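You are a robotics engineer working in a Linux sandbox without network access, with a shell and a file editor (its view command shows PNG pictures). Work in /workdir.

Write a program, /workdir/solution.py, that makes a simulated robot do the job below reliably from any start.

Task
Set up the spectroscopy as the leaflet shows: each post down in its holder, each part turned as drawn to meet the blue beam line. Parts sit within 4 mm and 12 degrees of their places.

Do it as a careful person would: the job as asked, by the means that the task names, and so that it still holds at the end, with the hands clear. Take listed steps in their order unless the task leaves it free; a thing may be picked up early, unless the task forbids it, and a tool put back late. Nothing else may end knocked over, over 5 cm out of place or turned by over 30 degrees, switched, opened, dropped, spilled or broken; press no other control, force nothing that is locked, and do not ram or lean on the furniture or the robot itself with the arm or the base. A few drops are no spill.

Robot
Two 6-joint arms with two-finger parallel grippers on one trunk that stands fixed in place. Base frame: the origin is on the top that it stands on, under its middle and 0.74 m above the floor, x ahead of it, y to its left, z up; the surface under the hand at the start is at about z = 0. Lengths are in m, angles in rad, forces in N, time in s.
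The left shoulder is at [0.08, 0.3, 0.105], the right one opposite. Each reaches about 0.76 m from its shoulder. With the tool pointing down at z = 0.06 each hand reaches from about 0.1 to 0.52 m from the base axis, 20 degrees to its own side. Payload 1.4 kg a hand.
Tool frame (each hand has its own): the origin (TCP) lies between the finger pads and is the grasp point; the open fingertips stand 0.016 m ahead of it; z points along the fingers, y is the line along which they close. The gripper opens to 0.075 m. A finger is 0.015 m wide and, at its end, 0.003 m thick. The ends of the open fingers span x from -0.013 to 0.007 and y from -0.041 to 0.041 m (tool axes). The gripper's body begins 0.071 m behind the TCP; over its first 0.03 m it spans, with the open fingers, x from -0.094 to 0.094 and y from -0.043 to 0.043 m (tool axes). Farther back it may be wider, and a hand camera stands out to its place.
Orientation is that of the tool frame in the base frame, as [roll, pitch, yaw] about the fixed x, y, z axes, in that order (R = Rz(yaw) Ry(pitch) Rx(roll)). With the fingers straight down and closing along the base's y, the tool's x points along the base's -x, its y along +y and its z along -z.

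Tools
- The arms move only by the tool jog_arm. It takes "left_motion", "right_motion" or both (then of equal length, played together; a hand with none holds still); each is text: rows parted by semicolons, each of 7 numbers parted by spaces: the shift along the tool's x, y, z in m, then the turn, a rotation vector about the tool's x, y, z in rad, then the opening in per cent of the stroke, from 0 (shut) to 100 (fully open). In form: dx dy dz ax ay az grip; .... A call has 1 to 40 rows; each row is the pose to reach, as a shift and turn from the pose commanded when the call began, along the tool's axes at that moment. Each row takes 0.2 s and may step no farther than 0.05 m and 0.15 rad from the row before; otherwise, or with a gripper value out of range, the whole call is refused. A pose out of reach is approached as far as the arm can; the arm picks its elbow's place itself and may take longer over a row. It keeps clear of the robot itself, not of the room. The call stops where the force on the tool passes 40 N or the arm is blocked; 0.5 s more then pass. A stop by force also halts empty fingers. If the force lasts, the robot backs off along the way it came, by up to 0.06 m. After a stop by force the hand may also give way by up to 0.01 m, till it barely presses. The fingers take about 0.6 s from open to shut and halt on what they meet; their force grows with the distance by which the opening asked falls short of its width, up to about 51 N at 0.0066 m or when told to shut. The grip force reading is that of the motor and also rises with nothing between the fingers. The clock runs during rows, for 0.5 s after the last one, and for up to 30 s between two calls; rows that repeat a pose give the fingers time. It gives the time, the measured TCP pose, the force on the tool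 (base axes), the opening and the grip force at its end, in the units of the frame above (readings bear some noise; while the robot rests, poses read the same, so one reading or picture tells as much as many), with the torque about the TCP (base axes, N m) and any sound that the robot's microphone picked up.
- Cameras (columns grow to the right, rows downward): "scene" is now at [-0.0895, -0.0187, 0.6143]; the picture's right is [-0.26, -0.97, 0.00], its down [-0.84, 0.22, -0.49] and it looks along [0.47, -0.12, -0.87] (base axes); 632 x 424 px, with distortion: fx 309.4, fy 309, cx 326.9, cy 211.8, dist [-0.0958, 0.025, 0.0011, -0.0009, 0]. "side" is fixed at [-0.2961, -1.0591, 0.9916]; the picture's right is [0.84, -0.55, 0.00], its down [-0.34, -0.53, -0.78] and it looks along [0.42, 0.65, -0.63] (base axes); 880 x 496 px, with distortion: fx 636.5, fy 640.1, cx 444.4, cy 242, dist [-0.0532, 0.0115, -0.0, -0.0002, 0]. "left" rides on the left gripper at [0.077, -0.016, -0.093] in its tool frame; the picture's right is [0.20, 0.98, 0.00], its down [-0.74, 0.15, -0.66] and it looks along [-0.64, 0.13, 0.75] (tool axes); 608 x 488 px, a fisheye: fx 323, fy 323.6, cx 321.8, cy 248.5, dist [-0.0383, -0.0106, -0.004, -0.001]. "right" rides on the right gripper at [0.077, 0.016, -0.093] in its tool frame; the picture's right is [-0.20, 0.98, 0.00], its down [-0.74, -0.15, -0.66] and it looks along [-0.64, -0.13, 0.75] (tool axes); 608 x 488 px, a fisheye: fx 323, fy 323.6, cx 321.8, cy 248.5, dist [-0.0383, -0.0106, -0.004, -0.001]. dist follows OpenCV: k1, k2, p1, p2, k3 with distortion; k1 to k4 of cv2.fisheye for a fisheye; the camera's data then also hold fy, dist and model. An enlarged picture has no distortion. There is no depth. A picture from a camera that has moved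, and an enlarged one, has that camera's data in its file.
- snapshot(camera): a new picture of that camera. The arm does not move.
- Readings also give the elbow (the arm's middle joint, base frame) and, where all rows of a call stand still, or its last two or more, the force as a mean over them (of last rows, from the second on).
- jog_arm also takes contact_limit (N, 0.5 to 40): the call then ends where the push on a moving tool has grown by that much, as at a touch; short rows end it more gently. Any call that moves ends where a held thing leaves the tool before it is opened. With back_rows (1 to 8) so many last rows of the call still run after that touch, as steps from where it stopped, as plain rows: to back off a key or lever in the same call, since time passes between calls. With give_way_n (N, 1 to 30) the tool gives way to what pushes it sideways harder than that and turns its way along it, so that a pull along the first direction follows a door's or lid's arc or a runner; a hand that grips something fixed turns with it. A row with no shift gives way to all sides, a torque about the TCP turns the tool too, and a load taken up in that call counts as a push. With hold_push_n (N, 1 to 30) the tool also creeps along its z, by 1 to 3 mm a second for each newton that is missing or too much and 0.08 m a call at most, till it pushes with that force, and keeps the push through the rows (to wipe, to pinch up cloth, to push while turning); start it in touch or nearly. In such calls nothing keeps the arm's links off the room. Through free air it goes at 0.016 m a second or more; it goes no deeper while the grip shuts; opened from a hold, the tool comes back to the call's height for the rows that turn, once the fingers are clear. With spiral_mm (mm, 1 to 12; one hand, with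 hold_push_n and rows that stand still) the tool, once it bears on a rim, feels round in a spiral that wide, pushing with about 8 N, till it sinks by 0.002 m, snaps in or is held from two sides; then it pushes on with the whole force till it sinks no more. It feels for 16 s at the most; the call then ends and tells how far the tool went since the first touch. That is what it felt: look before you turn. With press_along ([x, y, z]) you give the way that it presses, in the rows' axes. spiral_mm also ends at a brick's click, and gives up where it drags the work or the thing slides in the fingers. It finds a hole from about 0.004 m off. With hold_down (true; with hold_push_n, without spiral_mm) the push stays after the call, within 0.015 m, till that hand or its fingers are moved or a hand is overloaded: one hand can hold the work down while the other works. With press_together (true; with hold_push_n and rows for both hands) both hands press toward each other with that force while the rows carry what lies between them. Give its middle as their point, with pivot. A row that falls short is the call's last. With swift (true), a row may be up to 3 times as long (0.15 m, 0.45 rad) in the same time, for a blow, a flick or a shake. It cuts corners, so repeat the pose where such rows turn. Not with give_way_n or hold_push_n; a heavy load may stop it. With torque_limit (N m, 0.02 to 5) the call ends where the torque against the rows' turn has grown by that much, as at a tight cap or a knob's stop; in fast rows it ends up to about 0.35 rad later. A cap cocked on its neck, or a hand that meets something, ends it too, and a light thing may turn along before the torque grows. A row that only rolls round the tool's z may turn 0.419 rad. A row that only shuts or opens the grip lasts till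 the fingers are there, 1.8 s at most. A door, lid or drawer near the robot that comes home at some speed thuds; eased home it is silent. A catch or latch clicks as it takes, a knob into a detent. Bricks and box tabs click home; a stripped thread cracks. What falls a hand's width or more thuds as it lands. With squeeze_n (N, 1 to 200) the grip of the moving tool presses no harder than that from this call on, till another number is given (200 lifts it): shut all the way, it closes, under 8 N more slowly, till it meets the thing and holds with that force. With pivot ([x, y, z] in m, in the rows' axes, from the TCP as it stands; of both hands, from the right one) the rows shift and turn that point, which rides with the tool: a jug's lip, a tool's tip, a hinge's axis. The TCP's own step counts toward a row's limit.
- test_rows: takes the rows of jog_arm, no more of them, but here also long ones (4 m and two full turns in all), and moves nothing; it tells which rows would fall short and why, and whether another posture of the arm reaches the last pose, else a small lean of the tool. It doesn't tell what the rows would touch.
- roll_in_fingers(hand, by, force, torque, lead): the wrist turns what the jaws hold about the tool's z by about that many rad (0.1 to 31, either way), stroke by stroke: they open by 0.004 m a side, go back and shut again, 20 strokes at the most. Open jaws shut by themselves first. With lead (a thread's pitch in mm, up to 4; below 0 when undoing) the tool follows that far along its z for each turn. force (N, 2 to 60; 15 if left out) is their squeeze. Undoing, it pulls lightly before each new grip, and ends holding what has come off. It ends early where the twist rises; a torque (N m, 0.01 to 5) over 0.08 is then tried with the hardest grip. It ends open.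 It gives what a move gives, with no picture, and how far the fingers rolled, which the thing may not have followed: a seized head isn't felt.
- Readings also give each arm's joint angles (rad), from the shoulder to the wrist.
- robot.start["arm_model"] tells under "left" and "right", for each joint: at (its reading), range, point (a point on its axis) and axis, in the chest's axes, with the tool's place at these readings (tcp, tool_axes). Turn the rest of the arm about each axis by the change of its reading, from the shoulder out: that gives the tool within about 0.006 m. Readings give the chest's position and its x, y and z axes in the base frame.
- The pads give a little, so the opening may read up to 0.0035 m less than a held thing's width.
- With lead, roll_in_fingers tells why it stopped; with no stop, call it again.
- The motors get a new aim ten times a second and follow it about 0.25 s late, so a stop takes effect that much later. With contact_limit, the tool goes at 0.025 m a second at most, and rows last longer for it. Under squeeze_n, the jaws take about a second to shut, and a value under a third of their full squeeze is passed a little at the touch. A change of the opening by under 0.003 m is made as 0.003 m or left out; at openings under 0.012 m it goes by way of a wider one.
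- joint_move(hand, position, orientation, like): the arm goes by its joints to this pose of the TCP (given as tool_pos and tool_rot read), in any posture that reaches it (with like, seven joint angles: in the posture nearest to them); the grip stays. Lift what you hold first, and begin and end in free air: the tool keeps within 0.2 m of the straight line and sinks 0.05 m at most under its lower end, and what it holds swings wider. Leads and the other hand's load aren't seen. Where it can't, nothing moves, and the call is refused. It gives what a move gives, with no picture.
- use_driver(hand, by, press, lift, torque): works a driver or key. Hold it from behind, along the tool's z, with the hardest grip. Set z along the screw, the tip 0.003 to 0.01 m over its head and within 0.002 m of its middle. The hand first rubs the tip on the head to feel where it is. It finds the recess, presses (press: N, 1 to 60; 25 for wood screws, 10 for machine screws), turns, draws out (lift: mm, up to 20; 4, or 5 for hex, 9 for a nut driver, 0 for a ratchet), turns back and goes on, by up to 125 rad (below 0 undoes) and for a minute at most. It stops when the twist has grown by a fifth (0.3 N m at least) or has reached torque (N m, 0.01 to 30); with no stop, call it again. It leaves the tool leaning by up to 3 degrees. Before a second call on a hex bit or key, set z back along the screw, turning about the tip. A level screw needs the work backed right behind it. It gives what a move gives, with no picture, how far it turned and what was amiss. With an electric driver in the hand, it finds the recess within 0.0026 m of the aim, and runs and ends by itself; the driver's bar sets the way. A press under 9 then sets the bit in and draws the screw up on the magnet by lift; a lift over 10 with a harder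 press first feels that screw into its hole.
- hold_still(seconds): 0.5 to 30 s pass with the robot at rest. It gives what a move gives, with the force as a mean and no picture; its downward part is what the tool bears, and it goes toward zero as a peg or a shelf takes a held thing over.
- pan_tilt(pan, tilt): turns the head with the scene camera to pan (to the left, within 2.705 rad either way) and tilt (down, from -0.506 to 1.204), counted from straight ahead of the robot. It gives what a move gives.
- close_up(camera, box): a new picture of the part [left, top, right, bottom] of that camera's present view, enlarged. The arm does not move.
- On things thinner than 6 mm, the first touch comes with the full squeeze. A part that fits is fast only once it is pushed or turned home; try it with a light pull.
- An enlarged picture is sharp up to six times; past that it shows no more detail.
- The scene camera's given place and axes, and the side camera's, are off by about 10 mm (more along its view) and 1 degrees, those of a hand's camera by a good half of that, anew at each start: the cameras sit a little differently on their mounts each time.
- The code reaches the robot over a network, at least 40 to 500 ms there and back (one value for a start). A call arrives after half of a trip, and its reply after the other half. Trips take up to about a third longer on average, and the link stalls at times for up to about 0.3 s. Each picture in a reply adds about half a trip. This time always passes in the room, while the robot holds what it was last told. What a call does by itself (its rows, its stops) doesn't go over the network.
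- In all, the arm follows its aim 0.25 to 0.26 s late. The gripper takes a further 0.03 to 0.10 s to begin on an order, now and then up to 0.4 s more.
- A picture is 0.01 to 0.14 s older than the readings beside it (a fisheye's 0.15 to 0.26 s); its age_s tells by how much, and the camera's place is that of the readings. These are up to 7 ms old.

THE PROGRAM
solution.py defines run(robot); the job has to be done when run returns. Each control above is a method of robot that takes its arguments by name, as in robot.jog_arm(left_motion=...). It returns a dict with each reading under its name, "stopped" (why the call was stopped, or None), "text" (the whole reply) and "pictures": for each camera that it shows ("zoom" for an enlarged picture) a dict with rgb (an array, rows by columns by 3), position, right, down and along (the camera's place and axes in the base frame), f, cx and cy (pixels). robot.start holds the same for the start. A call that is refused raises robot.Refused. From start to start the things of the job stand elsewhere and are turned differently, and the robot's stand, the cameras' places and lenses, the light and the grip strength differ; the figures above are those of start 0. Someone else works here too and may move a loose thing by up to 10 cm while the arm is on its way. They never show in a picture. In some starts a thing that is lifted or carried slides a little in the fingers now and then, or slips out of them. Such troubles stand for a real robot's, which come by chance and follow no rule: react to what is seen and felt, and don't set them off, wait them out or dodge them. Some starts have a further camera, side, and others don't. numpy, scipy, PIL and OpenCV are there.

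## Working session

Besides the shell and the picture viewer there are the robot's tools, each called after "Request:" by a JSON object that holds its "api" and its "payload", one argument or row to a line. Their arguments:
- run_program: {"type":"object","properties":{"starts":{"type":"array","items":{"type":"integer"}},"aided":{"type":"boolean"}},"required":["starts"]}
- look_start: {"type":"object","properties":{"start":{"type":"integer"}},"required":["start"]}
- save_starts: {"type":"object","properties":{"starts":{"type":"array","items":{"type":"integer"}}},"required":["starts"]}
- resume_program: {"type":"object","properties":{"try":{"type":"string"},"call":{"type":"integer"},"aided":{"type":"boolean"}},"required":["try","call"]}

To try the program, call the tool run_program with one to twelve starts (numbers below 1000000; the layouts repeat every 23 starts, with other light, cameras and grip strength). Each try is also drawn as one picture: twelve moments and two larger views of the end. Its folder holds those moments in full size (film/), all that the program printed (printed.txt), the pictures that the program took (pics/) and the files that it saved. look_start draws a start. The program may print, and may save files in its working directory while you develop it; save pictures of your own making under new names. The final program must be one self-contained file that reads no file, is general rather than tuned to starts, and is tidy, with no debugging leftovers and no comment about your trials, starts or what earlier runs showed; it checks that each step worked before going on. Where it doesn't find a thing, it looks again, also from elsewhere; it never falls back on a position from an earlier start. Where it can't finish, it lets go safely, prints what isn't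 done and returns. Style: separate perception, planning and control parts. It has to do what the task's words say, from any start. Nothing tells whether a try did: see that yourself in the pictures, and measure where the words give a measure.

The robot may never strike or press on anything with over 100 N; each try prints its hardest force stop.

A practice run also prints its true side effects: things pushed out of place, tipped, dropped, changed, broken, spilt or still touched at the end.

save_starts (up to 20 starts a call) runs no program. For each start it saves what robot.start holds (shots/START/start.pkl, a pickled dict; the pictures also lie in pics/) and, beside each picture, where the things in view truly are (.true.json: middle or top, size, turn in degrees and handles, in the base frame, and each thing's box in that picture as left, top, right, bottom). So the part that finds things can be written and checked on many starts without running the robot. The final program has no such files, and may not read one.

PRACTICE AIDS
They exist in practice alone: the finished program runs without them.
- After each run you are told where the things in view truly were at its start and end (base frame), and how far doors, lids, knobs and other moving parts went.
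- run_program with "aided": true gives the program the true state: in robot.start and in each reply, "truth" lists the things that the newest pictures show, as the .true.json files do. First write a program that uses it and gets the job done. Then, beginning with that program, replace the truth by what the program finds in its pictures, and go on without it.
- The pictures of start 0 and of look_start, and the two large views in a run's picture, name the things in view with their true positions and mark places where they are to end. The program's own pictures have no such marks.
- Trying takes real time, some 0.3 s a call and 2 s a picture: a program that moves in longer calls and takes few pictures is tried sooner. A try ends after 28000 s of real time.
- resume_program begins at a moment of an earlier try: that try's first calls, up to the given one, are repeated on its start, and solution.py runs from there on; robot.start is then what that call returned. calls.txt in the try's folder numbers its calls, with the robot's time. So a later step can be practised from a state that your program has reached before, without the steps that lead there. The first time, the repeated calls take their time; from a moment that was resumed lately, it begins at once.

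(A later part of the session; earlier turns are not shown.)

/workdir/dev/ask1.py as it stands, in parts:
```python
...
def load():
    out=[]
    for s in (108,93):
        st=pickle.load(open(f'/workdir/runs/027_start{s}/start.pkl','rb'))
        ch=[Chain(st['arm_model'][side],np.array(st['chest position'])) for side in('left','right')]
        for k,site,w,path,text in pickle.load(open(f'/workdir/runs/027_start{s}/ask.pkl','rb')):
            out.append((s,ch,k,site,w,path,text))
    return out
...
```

View /workdir/pics/a.png

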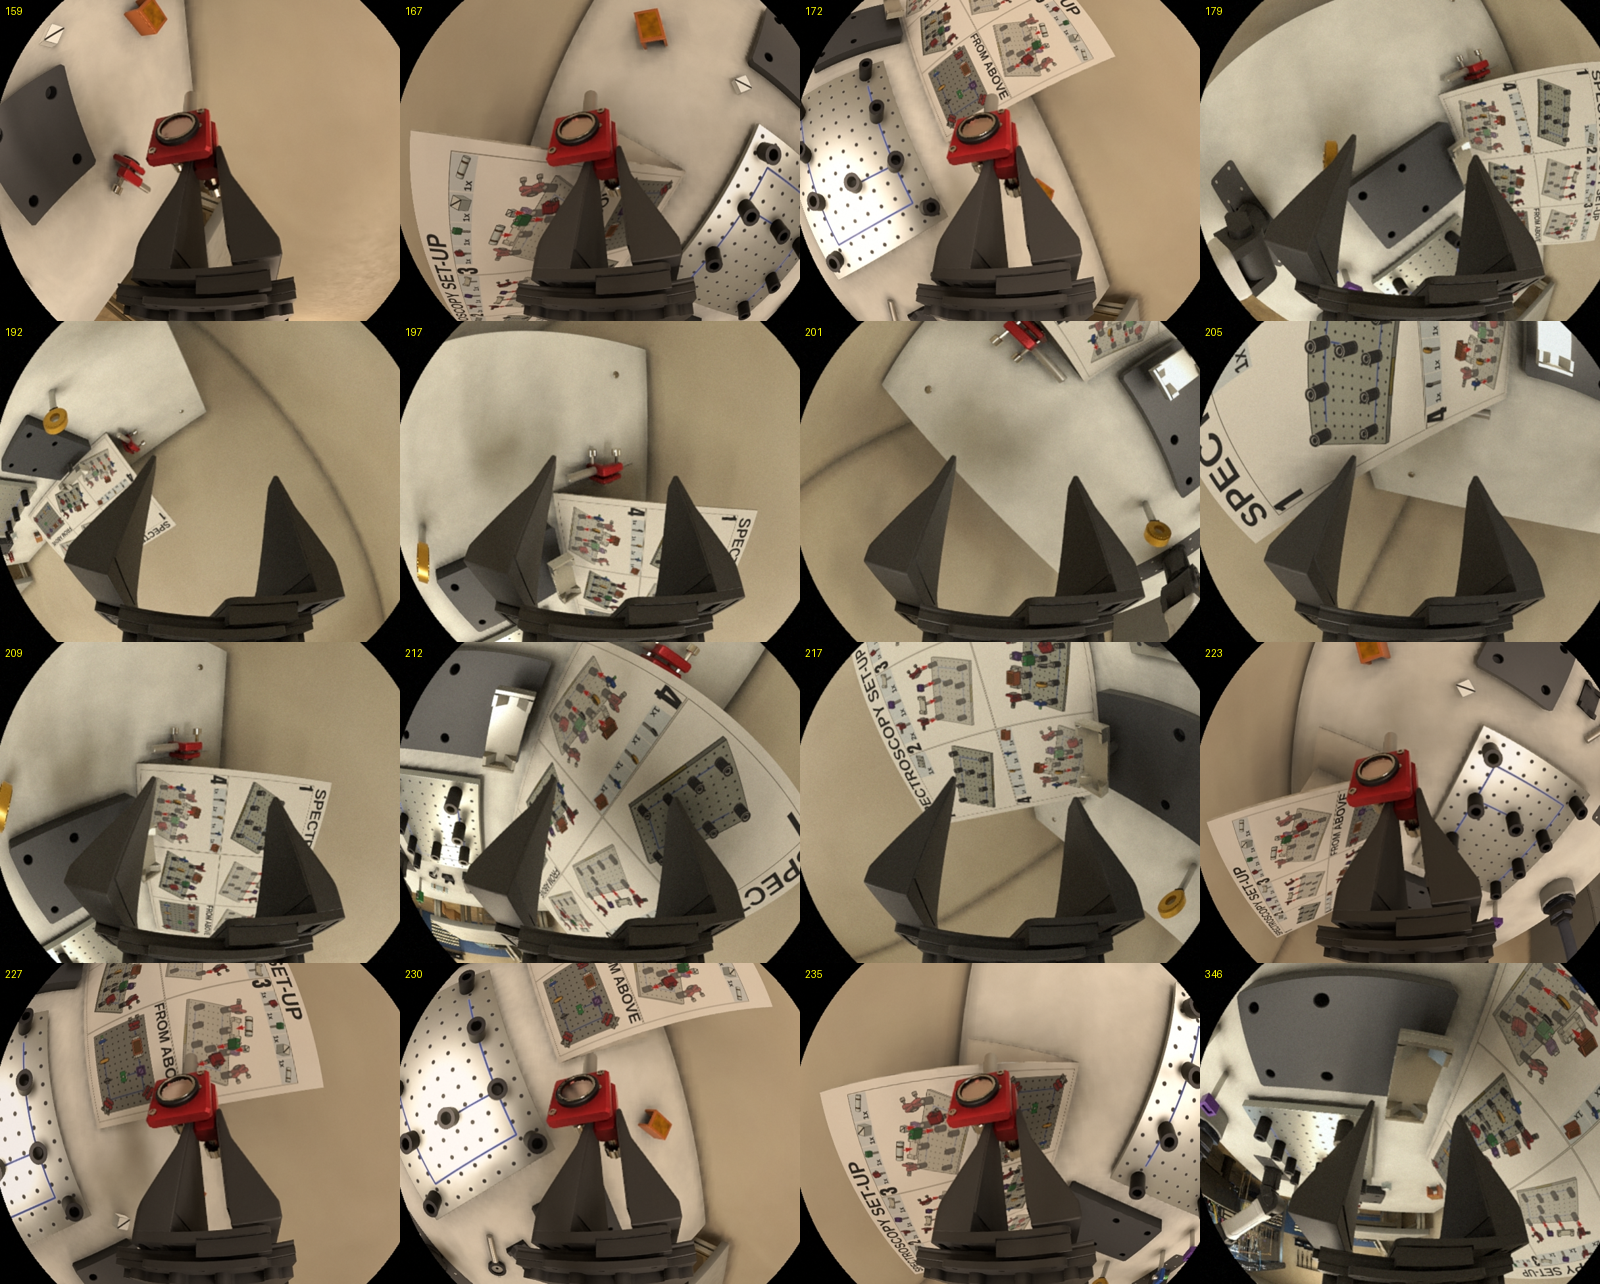

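```bash
cd /workdir; cat src/arm.py
```

```text
from calib import *
#--
# ======================================================================
# Control: one arm
# ======================================================================

# Friction makes each joint trail its command by about TRAIL. A tremor that dies away cancels that.
TRAIL = np.array([4.5, 11, 7, 8, 7, 7]) * 1e-3
STIFFNESS = np.array([80, 80, 80, 10, 10, 10])
TREMOR = np.array([2.2, -1.8, 1.4, -1.1, 0.8, -0.5, 0])
TREMOR_SIGNS = np.array([(1, 1, a, b, c, 1) for a in SIGNS for b in SIGNS for c in SIGNS])


class Arm:
    """Moves an arm by joint angles. Its aim is where it would come to rest, if nothing held it."""

    def __init__(self, robot, side):
        self.robot, self.side = robot, side
        self.chain = Chain(robot.start["arm_model"][side], np.array(robot.start["chest position"]))
        self.model = ArmModel(self.chain, 1 if side == "left" else -1)
        self.correction, self.opening = np.eye(4), STROKE
        self.held = self.grasp = self.hold = self.first_hold = self.hold_width = None
        self.lens = View(robot.start["pictures"][side])
        self.read(robot.start)
        self.aim, self.lead = self.q, np.zeros(6)

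    def read(self, reply):
        """Takes in a reply. Its tool pose tells the joint angles more finely than their own readings."""
        rounded = np.array(reply[self.side + "_joint angles"])[self.chain.used]
        rotation = Rotation.from_euler("xyz", reply[self.side + "_tool_rot"]).as_matrix()
        fine = self.chain.solve(pose(reply[self.side + "_tool_pos"], rotation))[0]
        self.q = fine if np.abs(fine - rounded).max() < 0.03 else rounded
        self.width, self.stopped = reply[self.side + "_width"], reply.get("stopped")

    @property
    def tool(self):
        """True pose of the fingers."""
        return self.correction @ self.model.tool(self.q)

    def solve(self, tools):
        return self.model.solve(inverse(self.correction) @ tools)

    def balls(self, q=None):
        """Balls that cover the arm and its hand, as it stands or at other joint angles."""
        q = self.q if q is None else q
        hand = moved_balls(self.model.tool(q), hand_balls(self.width, self.model.sign))
        return np.r_[arm_balls(self.chain, q), hand[hand[:, 3] > 0]]

    def look(self):
        """A new picture from the hand."""
        view = View(self.robot.snapshot(camera=self.side)["pictures"][self.side])
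        view.pose = self.tool @ self.model.camera
        return view

    def fingers(self, tool=None, width=None):
        tool, width = self.tool if tool is None else tool, width or self.width
        return [Thing(FINGERS[sign], tool @ pose(Y * sign * width / 2), halo=1.2 * MM) for sign in SIGNS]

    def share_in_sight(self, q, points):
        """The share of the points that the hand's camera would see from other joint angles."""
        tool = self.model.tool(q)
        self.lens.pose = tool @ self.model.camera
        return 1 - hidden(self.lens, points, self.fingers(tool, self.opening)).mean()

    def motion(self, path, opening):
        """The argument that gives the robot a path of joint angles as rows."""
        rows = inverse(self.chain.forward(self.aim + self.lead)) @ self.chain.forward(path)
        texts, turned = [], np.zeros(3)
        for row in rows:
            short = turn_vector(row)
            turned = min((short, short - 2 * np.pi * unit(short)), key=lambda way: np.linalg.norm(way - turned))
            texts.append(" ".join(f"{value:.5f}" for value in (*row[:3, 3], *turned, 100 * opening / STROKE)))
        return {self.side + "_motion": ";".join(texts)}

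    def permits(self, path, opening=None):
        """Whether the robot itself finds a path in reach and clear of its body."""
        path = path[np.linspace(0, len(path) - 1, min(len(path), 40)).round().astype(int)]
        try:
            reply = self.robot.test_rows(**self.motion(path, self.opening if opening is None else opening))
        except self.robot.Refused:
            return True
        trace('permits', reply["text"])
        return "fall short" not in reply["text"]

    def send(self, aims, leads, **options):
        """Commands joint angles, each with its lead. Tells whether all of them were run."""
        for first in range(0, len(aims), 30):
            some_aims, some_leads = aims[first:first + 30], leads[first:first + 30]
            try:
                reply = self.robot.jog_arm(**self.motion(some_aims + some_leads, self.opening), **options)
            except self.robot.Refused as refusal:
                raise Barred(f"a move was refused: {refusal}") from None
            self.read(reply)
            trace('move', self, some_aims, some_leads, reply)
            self.aim, self.lead = some_aims[-1], some_leads[-1]
            if reply["stopped"] or "out of reach" in reply["text"]:
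                self.aim, self.lead = self.q, np.zeros(6)
                return False
        return True

    def follow(self, path, touching=False, trembling=False, calm=True):
        """Runs through joint angles, and calms the joints' friction at the end.

        Unless the hand is touching something, the next move counts from where this one got to."""
        sways = self.chain.forward(path[-1] + TRAIL * TREMOR_SIGNS) - self.chain.forward(path[-1])
        tremor = TRAIL * TREMOR_SIGNS[np.linalg.norm(sways[:, :3] @ (0, 0, 0.04, 1), axis=1).argmin()]
        leads = [self.lead]
        for step in np.diff(np.r_[[self.aim], path], axis=0):
            leads.append(np.sign(step) * TRAIL + (leads[-1] - np.sign(step) * TRAIL) * np.exp(-np.abs(step) / 0.003))
        leads = 1.8 * np.outer((-1) ** np.arange(len(path), 0, -1), tremor) if trembling else np.array(leads[1:])
        if calm:
            ending = TREMOR[2 * trembling:]
            path, leads = np.r_[path, [path[-1]] * len(ending)], np.r_[leads, np.outer(ending, tremor)]
        done = self.send(np.array(path), leads)
        if not touching:
            self.aim = self.q
        return done

    def paced(self, corners, pace):
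        """Rows along straight lines through joint angles, easing in and out; pace 1 is the fastest."""
        corners = np.r_[[self.aim], corners]
        fine = np.concatenate([np.linspace(a, b, 10, endpoint=False) for a, b in zip(corners, corners[1:])]
                              + [corners[-1:]])
        tools = self.chain.forward(fine)
        effort = np.max([np.linalg.norm(np.diff(tools[:, :3, 3], axis=0), axis=1) / 0.034,
                         np.linalg.norm(np.diff(tools[:, :3, :3], axis=0), axis=(1, 2)) / (0.105 * np.sqrt(2)),
                         np.abs(np.diff(fine, axis=0)).max(1) / 0.105], axis=0) / pace
        length = np.r_[0, np.cumsum(effort + 1e-9)]
        steps = np.r_[0.5, np.ones(max(int(np.ceil(length[-1] - 1)), 0)), 0.5] if length[-1] > 0.5 else np.ones(1)
        marks = np.cumsum(steps) * length[-1] / steps.sum()
        return np.transpose([np.interp(marks, length, angles) for angles in fine.T])

    def travel(self, corners, pace=1.0, **manner):
        return self.follow(self.paced(corners, pace), **manner)

    def along(self, tools, pace=0.3, **manner):
        """Moves the fingers through poses."""
        corners, margins = self.solve(np.array(tools))
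        if margins.min() < -0.01 or np.abs(np.diff(np.r_[[self.aim], corners], axis=0)).max() > 1.0:
            raise Barred("the arm can't follow the line")
        return self.travel(corners, pace, **manner)

    def straight(self, target, pace=0.3, **manner):
        start = self.correction @ self.model.tool(self.aim)
        return self.along([blend(start, target, share) for share in np.linspace(0, 1, 6)[1:]], pace, **manner)

    def reach(self, target, point, tolerance, pace=0.3):
        """Takes the fingers to a pose and corrects it, till a point that rides with them is where it should be.

        Corrections that don't help are taken back, as something is in the way. Tells whether it came near."""
        corrections, misses = np.zeros(6), []
        for allowed in tolerance * np.array([1, 1, 1, 1.5, 2.5, 4]):
            if not self.straight(target, pace, touching=True):
                return False
            error = pose_error(self.tool, target, point)
            misses.append(error[:3])
            repeated = len(misses) > 1 and misses[-1] @ misses[-2] > 0.3 * misses[-1] @ misses[-1]
            if np.linalg.norm(misses[-1]) > 14 * MM or repeated and np.linalg.norm(np.sum(misses[1:], axis=0)) > 6 * MM:
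                self.aim = self.aim + corrections
                return np.linalg.norm(misses[-1]) < max(4 * MM, 2 * tolerance)
            corrections, self.aim = corrections + self.aim - self.q, self.q
            if np.linalg.norm(error[:3] * (1, 1, 0.6)) < allowed and np.linalg.norm(error[3:]) < 20 * allowed:
                break
        return np.linalg.norm(misses[-1]) < max(6 * MM, 2 * tolerance)

    def bear_down(self, tool, point, force, most):
        """From a pose in touch, presses a point that rides with the fingers straight down, with no push to the side.

        The force is lessened where the arm is so soft that the point, if free, would move by more than the most."""
        q = self.solve(tool)[0]
        levers = (self.chain.forward(q + 1e-4 * np.eye(6)) - self.chain.forward(q))[:, :3] @ np.r_[point, 1] / 1e-4
        give = -levers[:, 2] / STIFFNESS
        self.travel([q + give * min(force, most / np.linalg.norm(give @ levers))], 0.15, touching=True, trembling=True)

    def grip(self, opening, **options):
        """Opens or shuts the fingers, and waits till they have stopped."""
        self.opening = float(np.clip(opening, 0, STROKE))
        self.send(np.array([self.aim] * 2), np.array([self.lead] * 2), **options)
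        for _ in range(5):
            width = self.width
            if opening > 0 and abs(width - self.opening) < 2 * MM:
                break
            self.send(self.aim[None], self.lead[None])
            if abs(self.width - width) < 0.4 * MM:
                break

    def back_off(self, distance):
        """Draws the fingers back along their length, as far as the arm can."""
        tools = np.array([self.tool @ pose(-Z * distance * share) for share in np.linspace(0.2, 1, 5)])
        self.travel(np.clip(self.solve(tools)[0], *self.model.limits(0.01)), 0.3)

    def take(self, part, grasp, hold):
        """Notes that the fingers hold a part, whose pose in the tool frame is given."""
        self.held, self.grasp, self.hold_width, part.held = part, grasp, self.width, True
        self.hold = self.first_hold = hold

    def release(self):
        if self.held:
            self.held.held, self.held = False, None

    def check_hold(self):
        """Raises Lost if the fingers have closed on nothing."""
        part = self.held
        if part and self.stopped:
            self.grip(0.0)
        if part and self.width < min(self.hold_width - 6 * MM, 0.5 * self.hold_width):
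            part.pose = self.tool @ self.hold
            self.release()
            raise Lost(part, "slipped out of the fingers")
```

```bash
cd /workdir; cat src/hands.py
```

```text
from scout import *
#--
# ======================================================================
# Control: picking up and putting down
# ======================================================================

def scatter(spread_x, spread_y, count):
    """Shifts to try, the likeliest first, on a honeycomb so close that one of them finds the way in."""
    shifts = np.array([(x + y % 2 / 2, 0.8 * y, 0) for x in range(-6, 7) for y in range(-4, 5)]) * 1.8 * MM
    return shifts[np.argsort(np.hypot(shifts[:, 0] / spread_x, shifts[:, 1] / spread_y), kind="stable")[:count]]


# For each seat: how deep it is, the height under which a part is surely in, and the shifts to try from its rim.
# Their x runs along the camera's line of sight, or along the cradle.
POST_SEAT = HOLDER_TOP - HOLDER_FLOOR, 25.5 * MM, scatter(1.5, 1, 23)
SEATS = {"cube": (5 * MM, 2.4 * MM, scatter(3.5, 1, 25)),
         "cell": (10 * MM, 4 * MM, np.outer([0, 3, -3, 0, 6, -6], X) * MM),
         "jacket": (11 * MM, 4.5 * MM, np.outer([0, 1, -1, 0, 2, -2, 1, -1, 3, -3, 4, -4], X) * MM)}


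class Hands:
    def __init__(self, scout):
        self.scout, self.world, self.source = scout, scout.world, None

    def lookout(self, arm, part, grasp):
        """Joint angles near a grasp, with room to spare, from which the hand sees the part."""
        space, tool = self.scout.space(arm), part.pose @ grasp.tool
        backed, margins = arm.model.solve(np.array([tool @ pose(-Z * back) for back in (BACK, 0.06, 0.08)]))
        usable = (margins >= min(margins[0], 0.05)) & (np.abs(backed - backed[0]).max(1) < 0.6)
        options = np.array([lift(q, height) for q in backed[usable] for height in (0, 0.02, 0.04)
                            for lift in (space.hoisted, space.raised)])
        points = apply(part.pose, part.shape.hull_points)
        merits = [arm.share_in_sight(q, points) - 0.2 * np.abs(q - backed[0]).max() for q in options]
        return options[np.argmax(ramp(space.clearance(options, arm.opening), -0.02, 0.025) * 3 + merits)]

    def spread(self, arm, opening):
        """Sets the empty fingers to an opening, somewhere where they touch nothing as they move."""
        space, widths = self.scout.space(arm), np.linspace(arm.width, opening, 5)
        if abs(arm.width - opening) > 2 * MM:
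            options = np.array([arm.q] + [space.hoisted(arm.q, height) for height in (0.03, 0.06, 0.1)])
            free = np.flatnonzero(np.min([space.clearance(options, width) for width in widths], axis=0) > 8 * MM)
            if 0 not in free:
                self.scout.go(arm, options[free[0]] if len(free) else PARK)
            arm.grip(opening)

    def approach(self, arm, target):
        """Takes the fingers to just behind a pose; the last stretch, where there is little room, straight on."""
        space, tools = self.scout.space(arm), np.array([target @ pose(-Z * (BACK + k * 13 * MM)) for k in range(4)])
        q, margins = arm.solve(tools)
        room, own, _ = space.gaps(q, arm.opening)
        usable = np.logical_and.accumulate((margins >= min(margins[0], 0.03)) & (own >= min(own[0], 4 * MM))
                                           & (room >= min(room[0], TIGHT)) & (np.abs(q - q[0]).max(1) < 0.6))
        first = np.argmax(np.minimum(room[usable], 7 * MM))
        arm.travel(space.route(q[first], self.scout.random), 0.5, touching=True)
        tolerance = np.clip(room[0] / 2, 1.2 * MM, 3 * MM)
        return all(arm.reach(tools[number], PAD, tolerance, 0.25) for number in sorted({first, 0}, reverse=True))

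    def pick(self, arm, part, grasp, place, opening):
        """Closes the fingers on a part, steering by the hand's camera."""
        scout, planned, name = self.scout, part.pose, part.kind.name
        self.spread(arm, opening)
        scout.go(arm, self.lookout(arm, part, grasp))
        for shift, back in ((5 * MM, BACK), (1.5 * MM, 0.0)):
            scout.inspect(arm, part, shift)
            part.pose = nearest_twin(part, planned)
            target = part.pose @ grasp.tool
            distance, angle = gap(target, planned @ grasp.tool)
            if distance > 15 * MM or angle > 0.2:
                raise Changed(f"the {name} lies differently than planned for")
            q, margins = arm.solve(np.array([target @ pose(-Z * way) for way in np.linspace(0, BACK, 4)]))
            if margins.min() < 0 or scout.space(arm, [part], place.carriers).gaps(q, opening)[0].min() < 0.5 * MM:
                raise Trouble(f"there is no room for the fingers at the {name}")
            if not arm.permits(q[::-1]):
                raise Barred(f"the arm would come too near the robot at the {name}")
            if not (self.approach(arm, target) if back else arm.reach(target, PAD, 1.2 * MM, 0.25)):
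                arm.back_off(BACK / 2)
                raise Barred(f"the hand was held up on its way to the {name}")
        hold = inverse(arm.tool) @ part.pose
        arm.grip(0.0, squeeze_n=part.kind.squeeze)
        trace('closed', arm, part, grasp, target)
        if abs(arm.width - grasp.width) > (5.5 if part.kind.has_post else 2.5) * MM:
            self.let_go(arm, opening)
            part.information = belief(part.pose, 4 * MM, 0.1)[1]
            raise Trouble(f"the fingers did not close on the {name} as they should")
        arm.take(part, grasp, squared(hold, grasp))
        self.source = place

    def lift(self, arm, place):
        """Draws the held part straight up out of its place, and checks that it came along."""
        in_bore = arm.held.kind.has_post and arm.held.pose[2, 2] > 0.95
        arm.straight(shifted(arm.tool, Z * place.lift), 0.2 if in_bore else 0.3, trembling=in_bore)
        self.check_in_hand(arm, self.scout.look(arm, place.pose[:3, 3]))

    def check_in_hand(self, arm, view):
        """Measures how the part sits in the fingers, in which it may have slid."""
        arm.check_hold()
        part, tool = arm.held, arm.tool
        blockers, expected = self.world.things(but=[part]) + arm.fingers(), tool @ arm.first_hold
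        closing, on_pad = tool[:3, 1], apply(tool, PAD)

        def axes_with(direction):
            aside = unit(np.cross(closing, direction))
            return np.c_[aside, closing, np.cross(aside, closing)]

        steady = belief(expected, np.array([1.2, 0.5, 1.9]) * MM, 0.014, axes_with(on_pad - view.pose[:3, 3]))
        where = fit_pose(view, part.shape, tool @ arm.hold, [steady], blockers, 3 * MM)[0]
        score, falling = likeness(view, part.shape, where, blockers)[0], axes_with(-Z)
        trace('steady', score)
        sliding = belief(expected, np.array([3, 1, 8]) * MM, (0.03, 0.3, 0.03), falling)
        starts = [shifted(turned_about(expected, on_pad, turn(closing * angle)), falling[:, 2] * drop * MM)
                  for angle in (-0.5, -0.25, 0, 0.25, 0.5) for drop in (0, 6, 12)]
        if slid := rival_fit(view, part.shape, where, starts, sliding, blockers):
            rival_score = likeness(view, part.shape, slid[0], blockers)[0]
            sunk = pose_error(where, slid[0], part.shape.middle)[2] > 2 * MM
            if rival_score > score + (0.04 if sunk else 0.1):
                where, score, arm.first_hold = slid[0], rival_score, inverse(tool) @ slid[0]
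        trace('inhand', arm, view, where, bool(slid) and where is slid[0], score)
        if score > 0.15:
            arm.hold = inverse(tool) @ where
        part.pose = tool @ arm.hold

    def watch(self, arm, place, learning=False):
        """Looks at the held part and at where it goes."""
        view = self.scout.look(arm, place.pose[:3, 3], learning)
        self.check_in_hand(arm, view)
        if place.final or place.holder is not None:
            self.scout.check_board(arm, view)
        if place.carriers and place.final:
            carrier, height = place.carriers[0], place.pose[2, 3]
            on_carrier = inverse(carrier.pose) @ place.pose
            upright = Thing(carrier.shape, pose(carrier.pose[:3, 3], turn(Z * heading(carrier.pose))), carrier.kind)
            upright.pose[:, 3] = in_holder(self.world, holder_of(self.world, carrier), 0)[:, 3]
            upright.information = belief(upright.pose, (MM, MM, 0.5 * MM), (0.012, 0.012, 0.15))[1]
            score, _, again = refit(view, upright, self.world.things(but=[carrier]) + arm.fingers(), 0.5 * MM)
            trace('update', view, carrier, again, score, _)
            if score > SEEN:
                carrier.pose = again.pose
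                place.pose = carrier.pose @ on_carrier
                place.pose[2, 3] = height

    def put(self, arm, place, opening):
        """Takes the held part to a place and lowers it into it, feeling for the way in where it stands on a rim."""
        part, in_seat = arm.held, place.holder is not None or place.final
        depth, inside, shifts = SEATS.get(part.kind.name, POST_SEAT) if in_seat else (0.0, np.inf, np.zeros((1, 3)))

        def tool_at(height, shift=0.0):
            return shifted(place.pose, Z * height + shift) @ inverse(arm.hold)

        q, margins = arm.model.solve(np.array([tool_at(place.lift), tool_at(0)]))
        if margins.min() < 0:
            raise Changed(f"the place is out of reach with the {part.kind.name} as it is held")
        self.scout.go(arm, q[0], place.carriers)
        self.watch(arm, place, learning=True)
        sight = part.centre - (arm.tool @ arm.model.camera)[:3, 3]
        axes = turn(Z * (np.arctan2(sight[1], sight[0]) if shifts[:, 1].any() else heading(place.pose)))
        above, touches, hindered = depth + (3 * MM if in_seat else 7 * MM), [], 0
        for shift in shifts @ axes.T:
            arm.reach(tool_at(above, shift), arm.hold[:3, 3], 5 * MM)
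            self.watch(arm, place)
            if arrived := arm.reach(tool_at(above, shift), arm.hold[:3, 3], 0.6 * MM):
                leaning = place.holder is not None and arm.tool[2, 2] > -0.85
                if not leaning or self.lower(arm, place, inside + MM, shift) < inside + 1.8 * MM:
                    self.lower(arm, place, inside - 5.5 * MM if in_seat else -2.5 * MM, shift)
            *aside, height = (arm.tool @ arm.hold - place.pose)[:3, 3] - shift
            hindered += not arrived
            if in_seat and (np.hypot(*aside) > 8 * MM or hindered > 2):
                arm.straight(shifted(arm.tool, Z * (place.lift - height)))
                raise Barred(f"the hand was held up with the {part.kind.name}")
            if arrived and place.holder is not None:
                height = self.work_in(arm, place, shift)
            touches.append((height, arm.tool[2, 3]))
            dropped = not part.kind.has_post and np.all(touches[-1] < np.median(touches, axis=0) - 3 * MM)
            if height < inside or dropped:
                return self.press_home(arm, place, opening, shift)
            if height > depth + 14 * MM:
                break
            above = max(depth, height - MM) + 3 * MM
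        arm.straight(tool_at(place.lift))
        raise BoardInDoubt(f"the {part.kind.name} did not go in")

    def lower(self, arm, place, height, shift=0.0):
        """Aims the held part at a height over a place. Gives the height that it gets to."""
        arm.straight(shifted(place.pose, Z * height + shift) @ inverse(arm.hold), 0.15, touching=True, trembling=True)
        arm.check_hold()
        error = pose_error(arm.tool @ arm.hold, place.pose, np.zeros(3))
        trace('down', arm, height, error)
        return error[2]

    def work_in(self, arm, place, shift):
        """Bears straight down on a post at the mouth of its holder while it sinks. Gives the height that it gets to.

        Merely to aim lower would push it aside, the more so the more the hand leans."""
        (depth, inside, _), last = POST_SEAT, np.inf
        offset = (arm.tool @ arm.hold - place.pose)[:3, 3]
        for _ in range(4):
            sinking = inside - MM < offset[2] < min(depth + 6 * MM, last - 0.5 * MM)
            if not sinking or np.linalg.norm((offset - shift)[:2]) > 5 * MM:
                break
            arm.bear_down(shifted(place.pose, offset) @ inverse(arm.hold), arm.hold[:3, 3], 3.5, 17 * MM)
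            arm.check_hold()
            last, offset = offset[2], (arm.tool @ arm.hold - place.pose)[:3, 3]
            trace('bear', (offset * 1e3).round(1))
        return offset[2]

    def press_home(self, arm, place, opening, shift=0.0):
        """Lowers the held part till it bears on its place, and lets go."""
        part = arm.held
        for height in np.array([-2.5, -5.5, -8.5]) * MM:
            reached = self.lower(arm, place, height, shift)
            if height + 1.5 * MM < reached < (np.inf if place.holder is None else 2 * MM):
                break
        seated = place.holder is not None or place.final
        part.pose = place.pose
        part.information = (seated_information(part) if seated else
                            belief(part.pose, (3 * MM, 3 * MM, 0.5 * MM), 0.05)[1])
        arm.follow([arm.q], touching=True, calm=False)
        self.let_go(arm, opening)

    def swing(self, arm, place, angle, opening):
        """Turns the held part where it stands in its holder."""
        axis = place.pose[:3, 3]
        angle += wrap(heading(place.pose) - heading(arm.tool @ arm.hold) - angle)
        turns = np.linspace(0, angle, int(abs(angle) / 0.15) + 2)[1:]
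        if not arm.along([turned_about(arm.tool, axis, turn(Z * a)) for a in turns], 0.6, touching=True):
            arm.check_hold()
            short = heading(arm.tool @ arm.hold) - heading(place.pose)
            place = Place(turned_about(place.pose, axis, turn(Z * short)), holder=place.holder)
        self.press_home(arm, place, opening)

    def let_go(self, arm, opening):
        arm.release()
        arm.grip(opening)
        arm.back_off(BACK)

    def carry_out(self, part, transfer):
        """Makes one transfer and looks at what came of it."""
        arm, riders = transfer.arm, self.world.riders(part)
        opening = min(transfer.openings[1], transfer.grasp.width + 12 * MM)
        if arm.held is None:
            self.pick(arm, part, transfer.grasp, transfer.source, transfer.openings[0])
            if transfer.swing is None:
                self.lift(arm, transfer.source)
        if transfer.swing is None:
            self.put(arm, transfer.target, opening)
        else:
            before = part.pose
            self.swing(arm, transfer.target, transfer.swing, opening)
            for rider in riders:
                rider.pose = part.pose @ inverse(before) @ rider.pose
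        self.scout.inspect(arm, part, 1.5 * MM)
        if transfer.target.final and misfit(part, transfer.target.pose) > 0.9:
            self.scout.find_near(part)


def squared(hold, grasp):
    """A part's pose in the tool frame, once the closing fingers have centred and aligned it."""
    pad = apply(hold @ grasp.tool, PAD)
    hold = turned_about(hold, pad, turn_between((hold @ grasp.tool)[:3, 1], Y))
    return shifted(hold, -Y * pad[1])
```

```bash
cd /workdir; sed -n '60,90p' runs/037_start180/calls.txt | awk '{printf "%s %s %s; ", $1,$2,$4}'; echo; python3 -c "
from PIL import Image, ImageDraw
import glob,re
fs=[f for n in range(70,168) for f in glob.glob('runs/037_start180/pics/%03d_right.png'%n)]
print(fs)
fs=fs[-16:]
o=Image.new('RGB',(4*400,4*321))
for k,f in enumerate(fs):
    i=Image.open(f).convert('RGB').resize((400,321)); ImageDraw.Draw(i).text((5,5),f[-13:],fill=(255,255,0))
    o.paste(i,((k%4)*400,(k//4)*321))
o.save('pics/a.png')
"
```

```text
60 108.5 jog_arm; 61 113.0 jog_arm; 62 113.3 snapshot; 63 113.7 test_rows; 64 118.1 jog_arm; 65 118.4 snapshot; 66 118.8 test_rows; 67 123.2 jog_arm; 68 123.5 snapshot; 69 132.4 jog_arm; 70 132.7 test_rows; 71 139.3 jog_arm; 72 139.6 snapshot; 73 140.1 test_rows; 74 140.4 test_rows; 75 143.3 jog_arm; 76 145.7 jog_arm; 77 146.0 snapshot; 78 146.5 test_rows; 79 150.1 jog_arm; 80 152.6 jog_arm; 81 154.0 jog_arm; 82 155.0 jog_arm; 83 157.6 jog_arm; 84 157.9 snapshot; 85 159.2 jog_arm; 86 160.2 jog_arm; 87 160.4 test_rows; 88 165.0 jog_arm; 89 166.9 pan_tilt; 90 167.2 snapshot; 
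['runs/037_start180/pics/074_right.png', 'runs/037_start180/pics/078_right.png', 'runs/037_start180/pics/081_right.png', 'runs/037_start180/pics/086_right.png', 'runs/037_start180/pics/092_right.png', 'runs/037_start180/pics/100_right.png', 'runs/037_start180/pics/134_right.png', 'runs/037_start180/pics/139_right.png', 'runs/037_start180/pics/143_right.png', 'runs/037_start180/pics/146_right.png', 'runs/037_start180/pics/150_right.png', 'runs/037_start180/pics/155_right.png', 'runs/037_start180/pics/159_right.png', 'runs/037_start180/pics/163_right.png', 'runs/037_start180/pics/167_right.png']
```

View /workdir/pics/a.png

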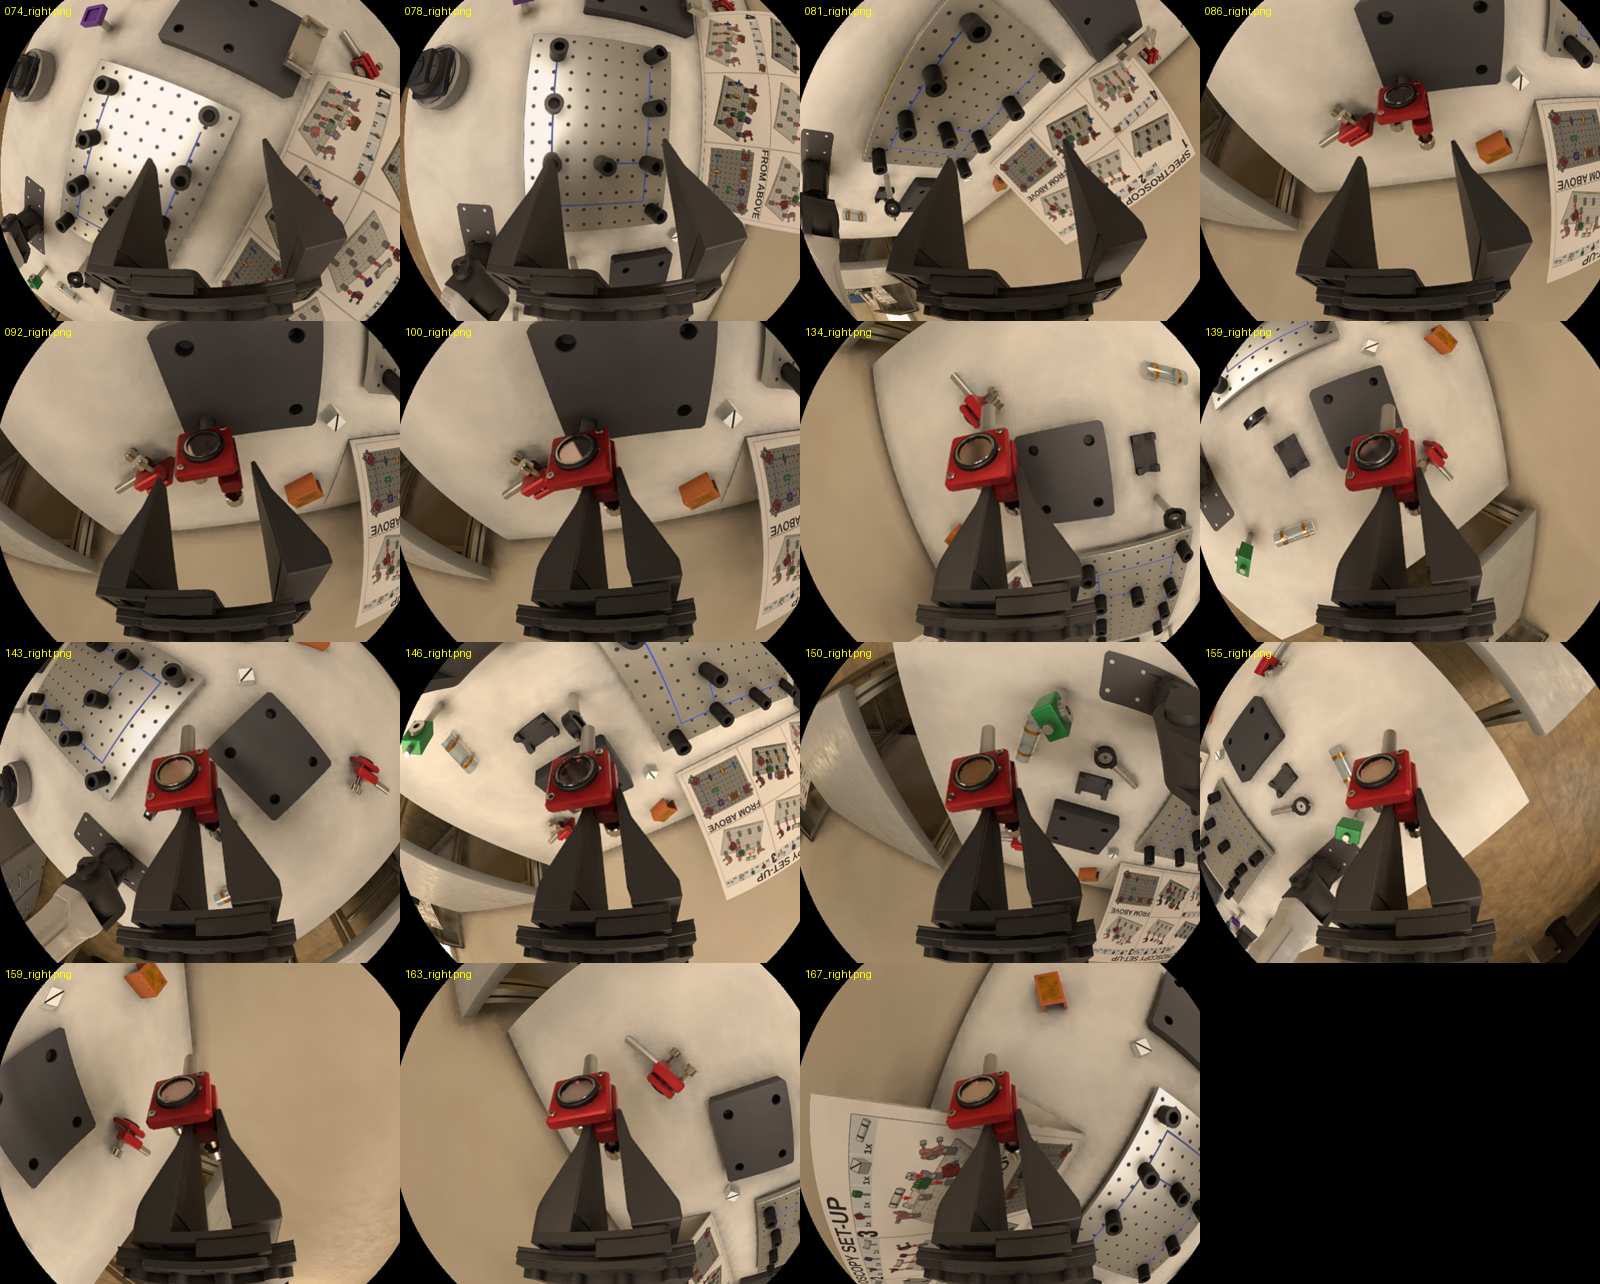

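```bash
cd /workdir; cat dev/wrapper.py | head -120; cat dev/ev.sh; grep -l "slipped" runs/03*/printed.txt
```

```text
import os; os.environ['OMP_NUM_THREADS']=os.environ['OPENBLAS_NUM_THREADS']='1'
import sys; sys.path[:0]=['/workdir/dev','/workdir/src']
import tracer, job, builtins
def run(robot):
    job.print=lambda *a:(builtins.print(*a),tracer.log('PRINT',*a))
    tracer.pickle.dump({k:v for k,v in robot.start.items() if k!='pictures'},open('start.pkl','wb'))
    try: job.run(robot)
    finally: tracer.finish()
#!/bin/bash
# ev.sh run pattern before after : events round the prints
grep -v " mv \|cand\|calshot\|dots\|registered\|holders\|refused\|\]      " /workdir/runs/$1/log.txt | cut -c1-${W:-150} | grep -B${3:-4} -A${4:-6} "PRINT.*$2"
runs/030_start140/printed.txt
runs/031_start142/printed.txt
runs/031_start159/printed.txt
runs/032_start141/printed.txt
runs/032_start150/printed.txt
runs/033_start150/printed.txt
runs/034_start166/printed.txt
runs/034_start168/printed.txt
runs/035_start176/printed.txt
runs/035_start177/printed.txt
runs/037_start173/printed.txt
runs/037_start175/printed.txt
runs/037_start180/printed.txt
```

```bash
cd /workdir; python3 - <<'E'
import glob,json,os
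from PIL import Image, ImageDraw
fs=[]
for n in range(1458,1830):
    for f in glob.glob('runs/037_start180/pics/%03d_left.json'%n):
        d=json.load(open(f))
        fs.append(f[:-5]+'.png')
print(len(fs))
fs=fs[:20]
o=Image.new('RGB',(5*330,4*265))
for k,f in enumerate(fs):
    i=Image.open(f).convert('RGB').resize((330,265)); ImageDraw.Draw(i).text((5,5),f[-13:],fill=(255,255,0))
    o.paste(i,((k%5)*330,(k//5)*265))
o.save('pics/a.png')
E
```

```text
46
```

View /workdir/pics/a.png

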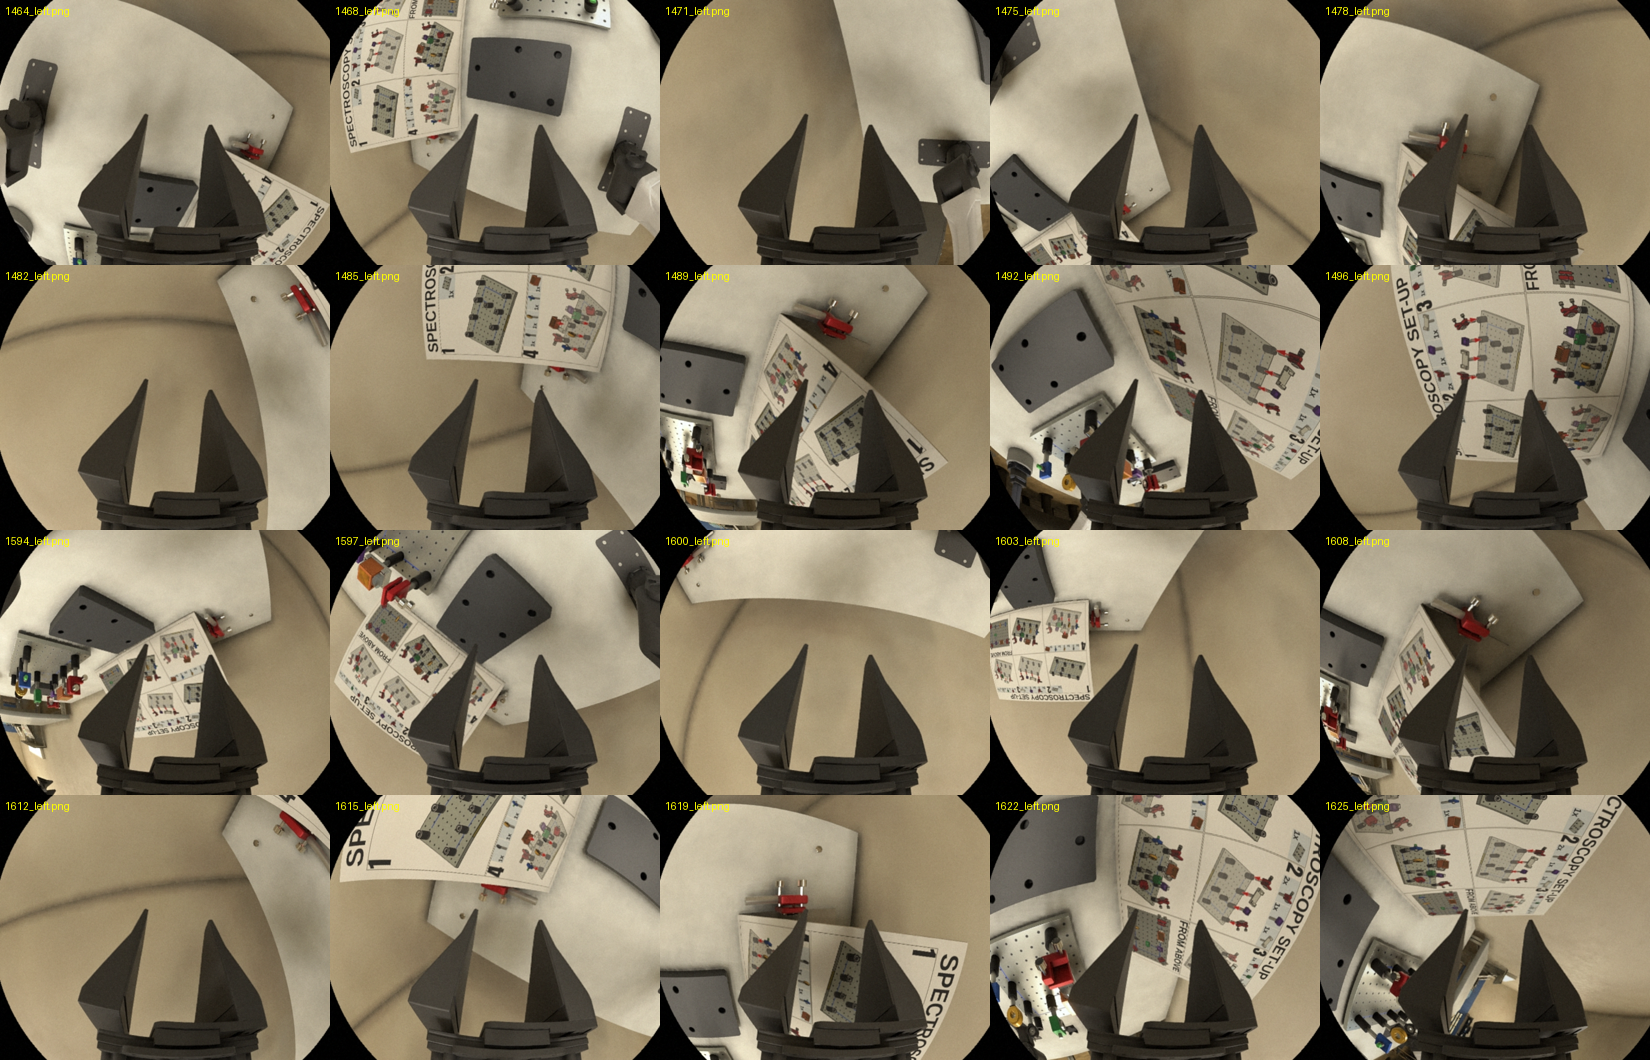

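```bash
cd /workdir; cat dev/tracer.py | sed -n '1,140p'
```

```text
"""dev logging behind the trace() hook; the log goes to log.txt in the run's folder"""
import time,pickle,os
from job import *
np.set_printoptions(precision=1,suppress=True,linewidth=200)
T0=time.time(); F=open('log.txt','w'); N=[0]; CLOCK=[0]; MOVES=[]; ST=[0]
def log(*a): print('[%4.0f %4.0f]'%(time.time()-T0,CLOCK[0]),*a,file=F,flush=True)
def e6(e): return '%s %s'%(e[:3]*1e3,np.degrees(e[3:]))
def packed(view): p=view.__dict__; return {k:(cv2.imencode('.png',p[k])[1] if k=='rgb' else p[k]) for k in('rgb','size','focal','centre','lens','dist','stated','pose')}
def shot(view,things,tag,extra=None):
    N[0]+=1; name='v%03d_%s'%(N[0],tag.replace(' ',''))
    p=view.__dict__; pickle.dump(({k:(cv2.imencode('.png',p[k])[1] if k=='rgb' else p[k]) for k in('rgb','size','focal','centre','lens','dist','stated','pose')},[(k,w) for k,w in things],extra),open(name+'.pkl','wb')); return name
def dump_world(s,name):
    W=s.world; pickle.dump(dict(board=W.board,stands=[(STANDS.index(t.shape),t.pose) for t in W.stands],leaflet=[t.pose for t in W.leaflet],parts=[(p.kind.name,p.pose) for p in W.parts],models=[(a.model.errors,a.model.camera) for a in s.arms]),open(name,'wb'))
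def describe(t):
    T=t.target; return '%s%s w%d/%d/%d lean %d/%d %s'%(t.arm.side[0].upper(),'~' if t.swing is not None else '',t.grasp.width*1e3,t.openings[0]*1e3,t.openings[1]*1e3,*(np.degrees(np.arccos(-(p.pose@t.grasp.tool)[2,2])) for p in(t.source,T)),'goal' if T.final else 'H%d'%T.holder if T.holder is not None else 'table')
def hook(tag,*a):
    if tag=='move':
        arm,path,leads,r=a; start=arm.aim; pressing=False; arm.force=np.array(r[arm.side+'_force']); CLOCK[0]=r.get('time',0); want=arm.chain.forward(path[-1]); e=pose_error(arm.chain.forward(arm.q),want,np.zeros(3))
        MOVES.append((arm.side,start,arm.lead,np.array(path),np.array(leads),arm.q.copy(),arm.held is not None,arm.force,arm.width))
        bad=r['stopped'] or 'out of reach' in r['text']
        log('   mv',arm.side[0],len(path),'d %.1f'%(gap(arm.chain.forward(start),want)[0]*1e3),'err',e6(e),'F',arm.force,'w %.1f'%(arm.width*1e3),'P' if pressing else '',('!! %s | %s'%(r['stopped'],[l for l in r['text'].split('\n') if 'reach' in l or 'stop' in l.lower()])) if bad else '',[l for l in r['text'].split('\n') if 'sound' in l.lower() or 'heard' in l] or '')
    elif tag=='cand': log('  cand',a[0],a[1],'%.2f %.2f w%.1f'%a[2:5],a[5].centre*1e3)
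    elif tag=='fixture': log('  fixture %.2f'%a[0],None if a[1] is None else a[1][:2,3]*1e3)
    elif tag=='calshot': log('  calshot %.2f'%a[0])
    elif tag=='calibrated':
        m=a[0].model; log('calibrated',a[0].side,m.errors*1e3,(m.camera-m.stated_camera)[:3,3]*1e3)
        log('    res',np.array([np.linalg.norm(pose_error(m.tool(q)@m.camera,c,p)[:3]) for q,c,p in m.sightings])*1e3)
    elif tag=='world':
        s=a[0]
        if not os.path.exists('standpoints.pkl'): pickle.dump([([packed(v) for v in vs],[b if not isinstance(b,Thing) else (1 if b.shape is FINGERS[1] else -1,b.pose) for b in bs]) for vs,bs in a[1]],open('standpoints.pkl','wb'))
        dump_world(s,'world%d.pkl'%N[0]); log('world',len(s.world.stands),len(s.world.leaflet),[(k.name,c) for k,c in missing_kinds(s.world)])
        for p in s.world.parts: log('    ',p.kind.name,p.centre*1e3,p.pose[2,:3],round(np.degrees(heading(p.pose))))
    elif tag=='dots': arm,cam,point=a; log('  dots',e6(pose_error(cam,arm.tool@arm.model.camera,apply(inverse(cam),point))))
    elif tag=='update':
        v,p,g,sc,ins=a; log('  update',p.kind.name,'%.2f sight %.2f'%(sc,ins),e6(pose_error(g.pose,p.pose,p.shape.middle)),'at',g.centre*1e3,shot(v,[(p.kind.name,g.pose)],p.kind.name))
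    elif tag=='closed': arm,p,g,t=a; log(' closed',p.kind.name,'width %.1f of %.1f'%(arm.width*1e3,g.width*1e3),e6(pose_error(arm.tool,t,PAD)))
    elif tag=='line': log('  line',np.argmax(a[0]),np.round(a[0]*100).astype(int))
    elif tag=='steady': ST[0]=a[0]
    elif tag=='inhand':
        arm,v,w,f,sc=a; log('  inhand %.2f %.2f'%(ST[0],sc)+' SLID'*f,e6(pose_error(inverse(arm.tool)@w,arm.hold,arm.held.shape.middle)),shot(v,[(arm.held.kind.name,w)],'held',(arm.tool,arm.width,arm.hold)))
    elif tag=='down': log(' down to %.1f'%(a[1]*1e3),e6(a[2]),'F',a[0].force)
    elif tag=='plan':
        log('PLAN',a[0],'%.1f'%a[1][0],', '.join(map(describe,a[1][2])))
    elif tag=='permits':
        if 'short' in a[0]: log('   refused',a[0][a[0].index('('):][:90])
    elif tag=='route':
        if a[1]>.001 or a[0]>16: log('   route',a[0],'lack %.1f'%(a[1]*1e3))
    elif tag=='registered':
        if np.abs(a[0][:3,3]).max()>0: log('  registered',a[0][:3,3]*1e3,a[1])
    elif tag=='holders': log('  holders',a[0],np.round(a[1]*100).astype(int))
    elif tag=='review': log('  review',a[0].kind.name,'%.2f w%.1f'%a[2:4],e6(pose_error(a[1].pose,a[0].pose,a[0].shape.middle)))
    elif tag=='skip': pass
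    elif tag=='error': import traceback; log('ERROR',traceback.format_exc())
    else: log(tag,*a)
HOOK[0]=hook
def finish(): import resource; log('RSS',resource.getrusage(0).ru_maxrss//1024,'CPU',round(time.process_time())); pickle.dump(MOVES,open('moves.pkl','wb'))
```

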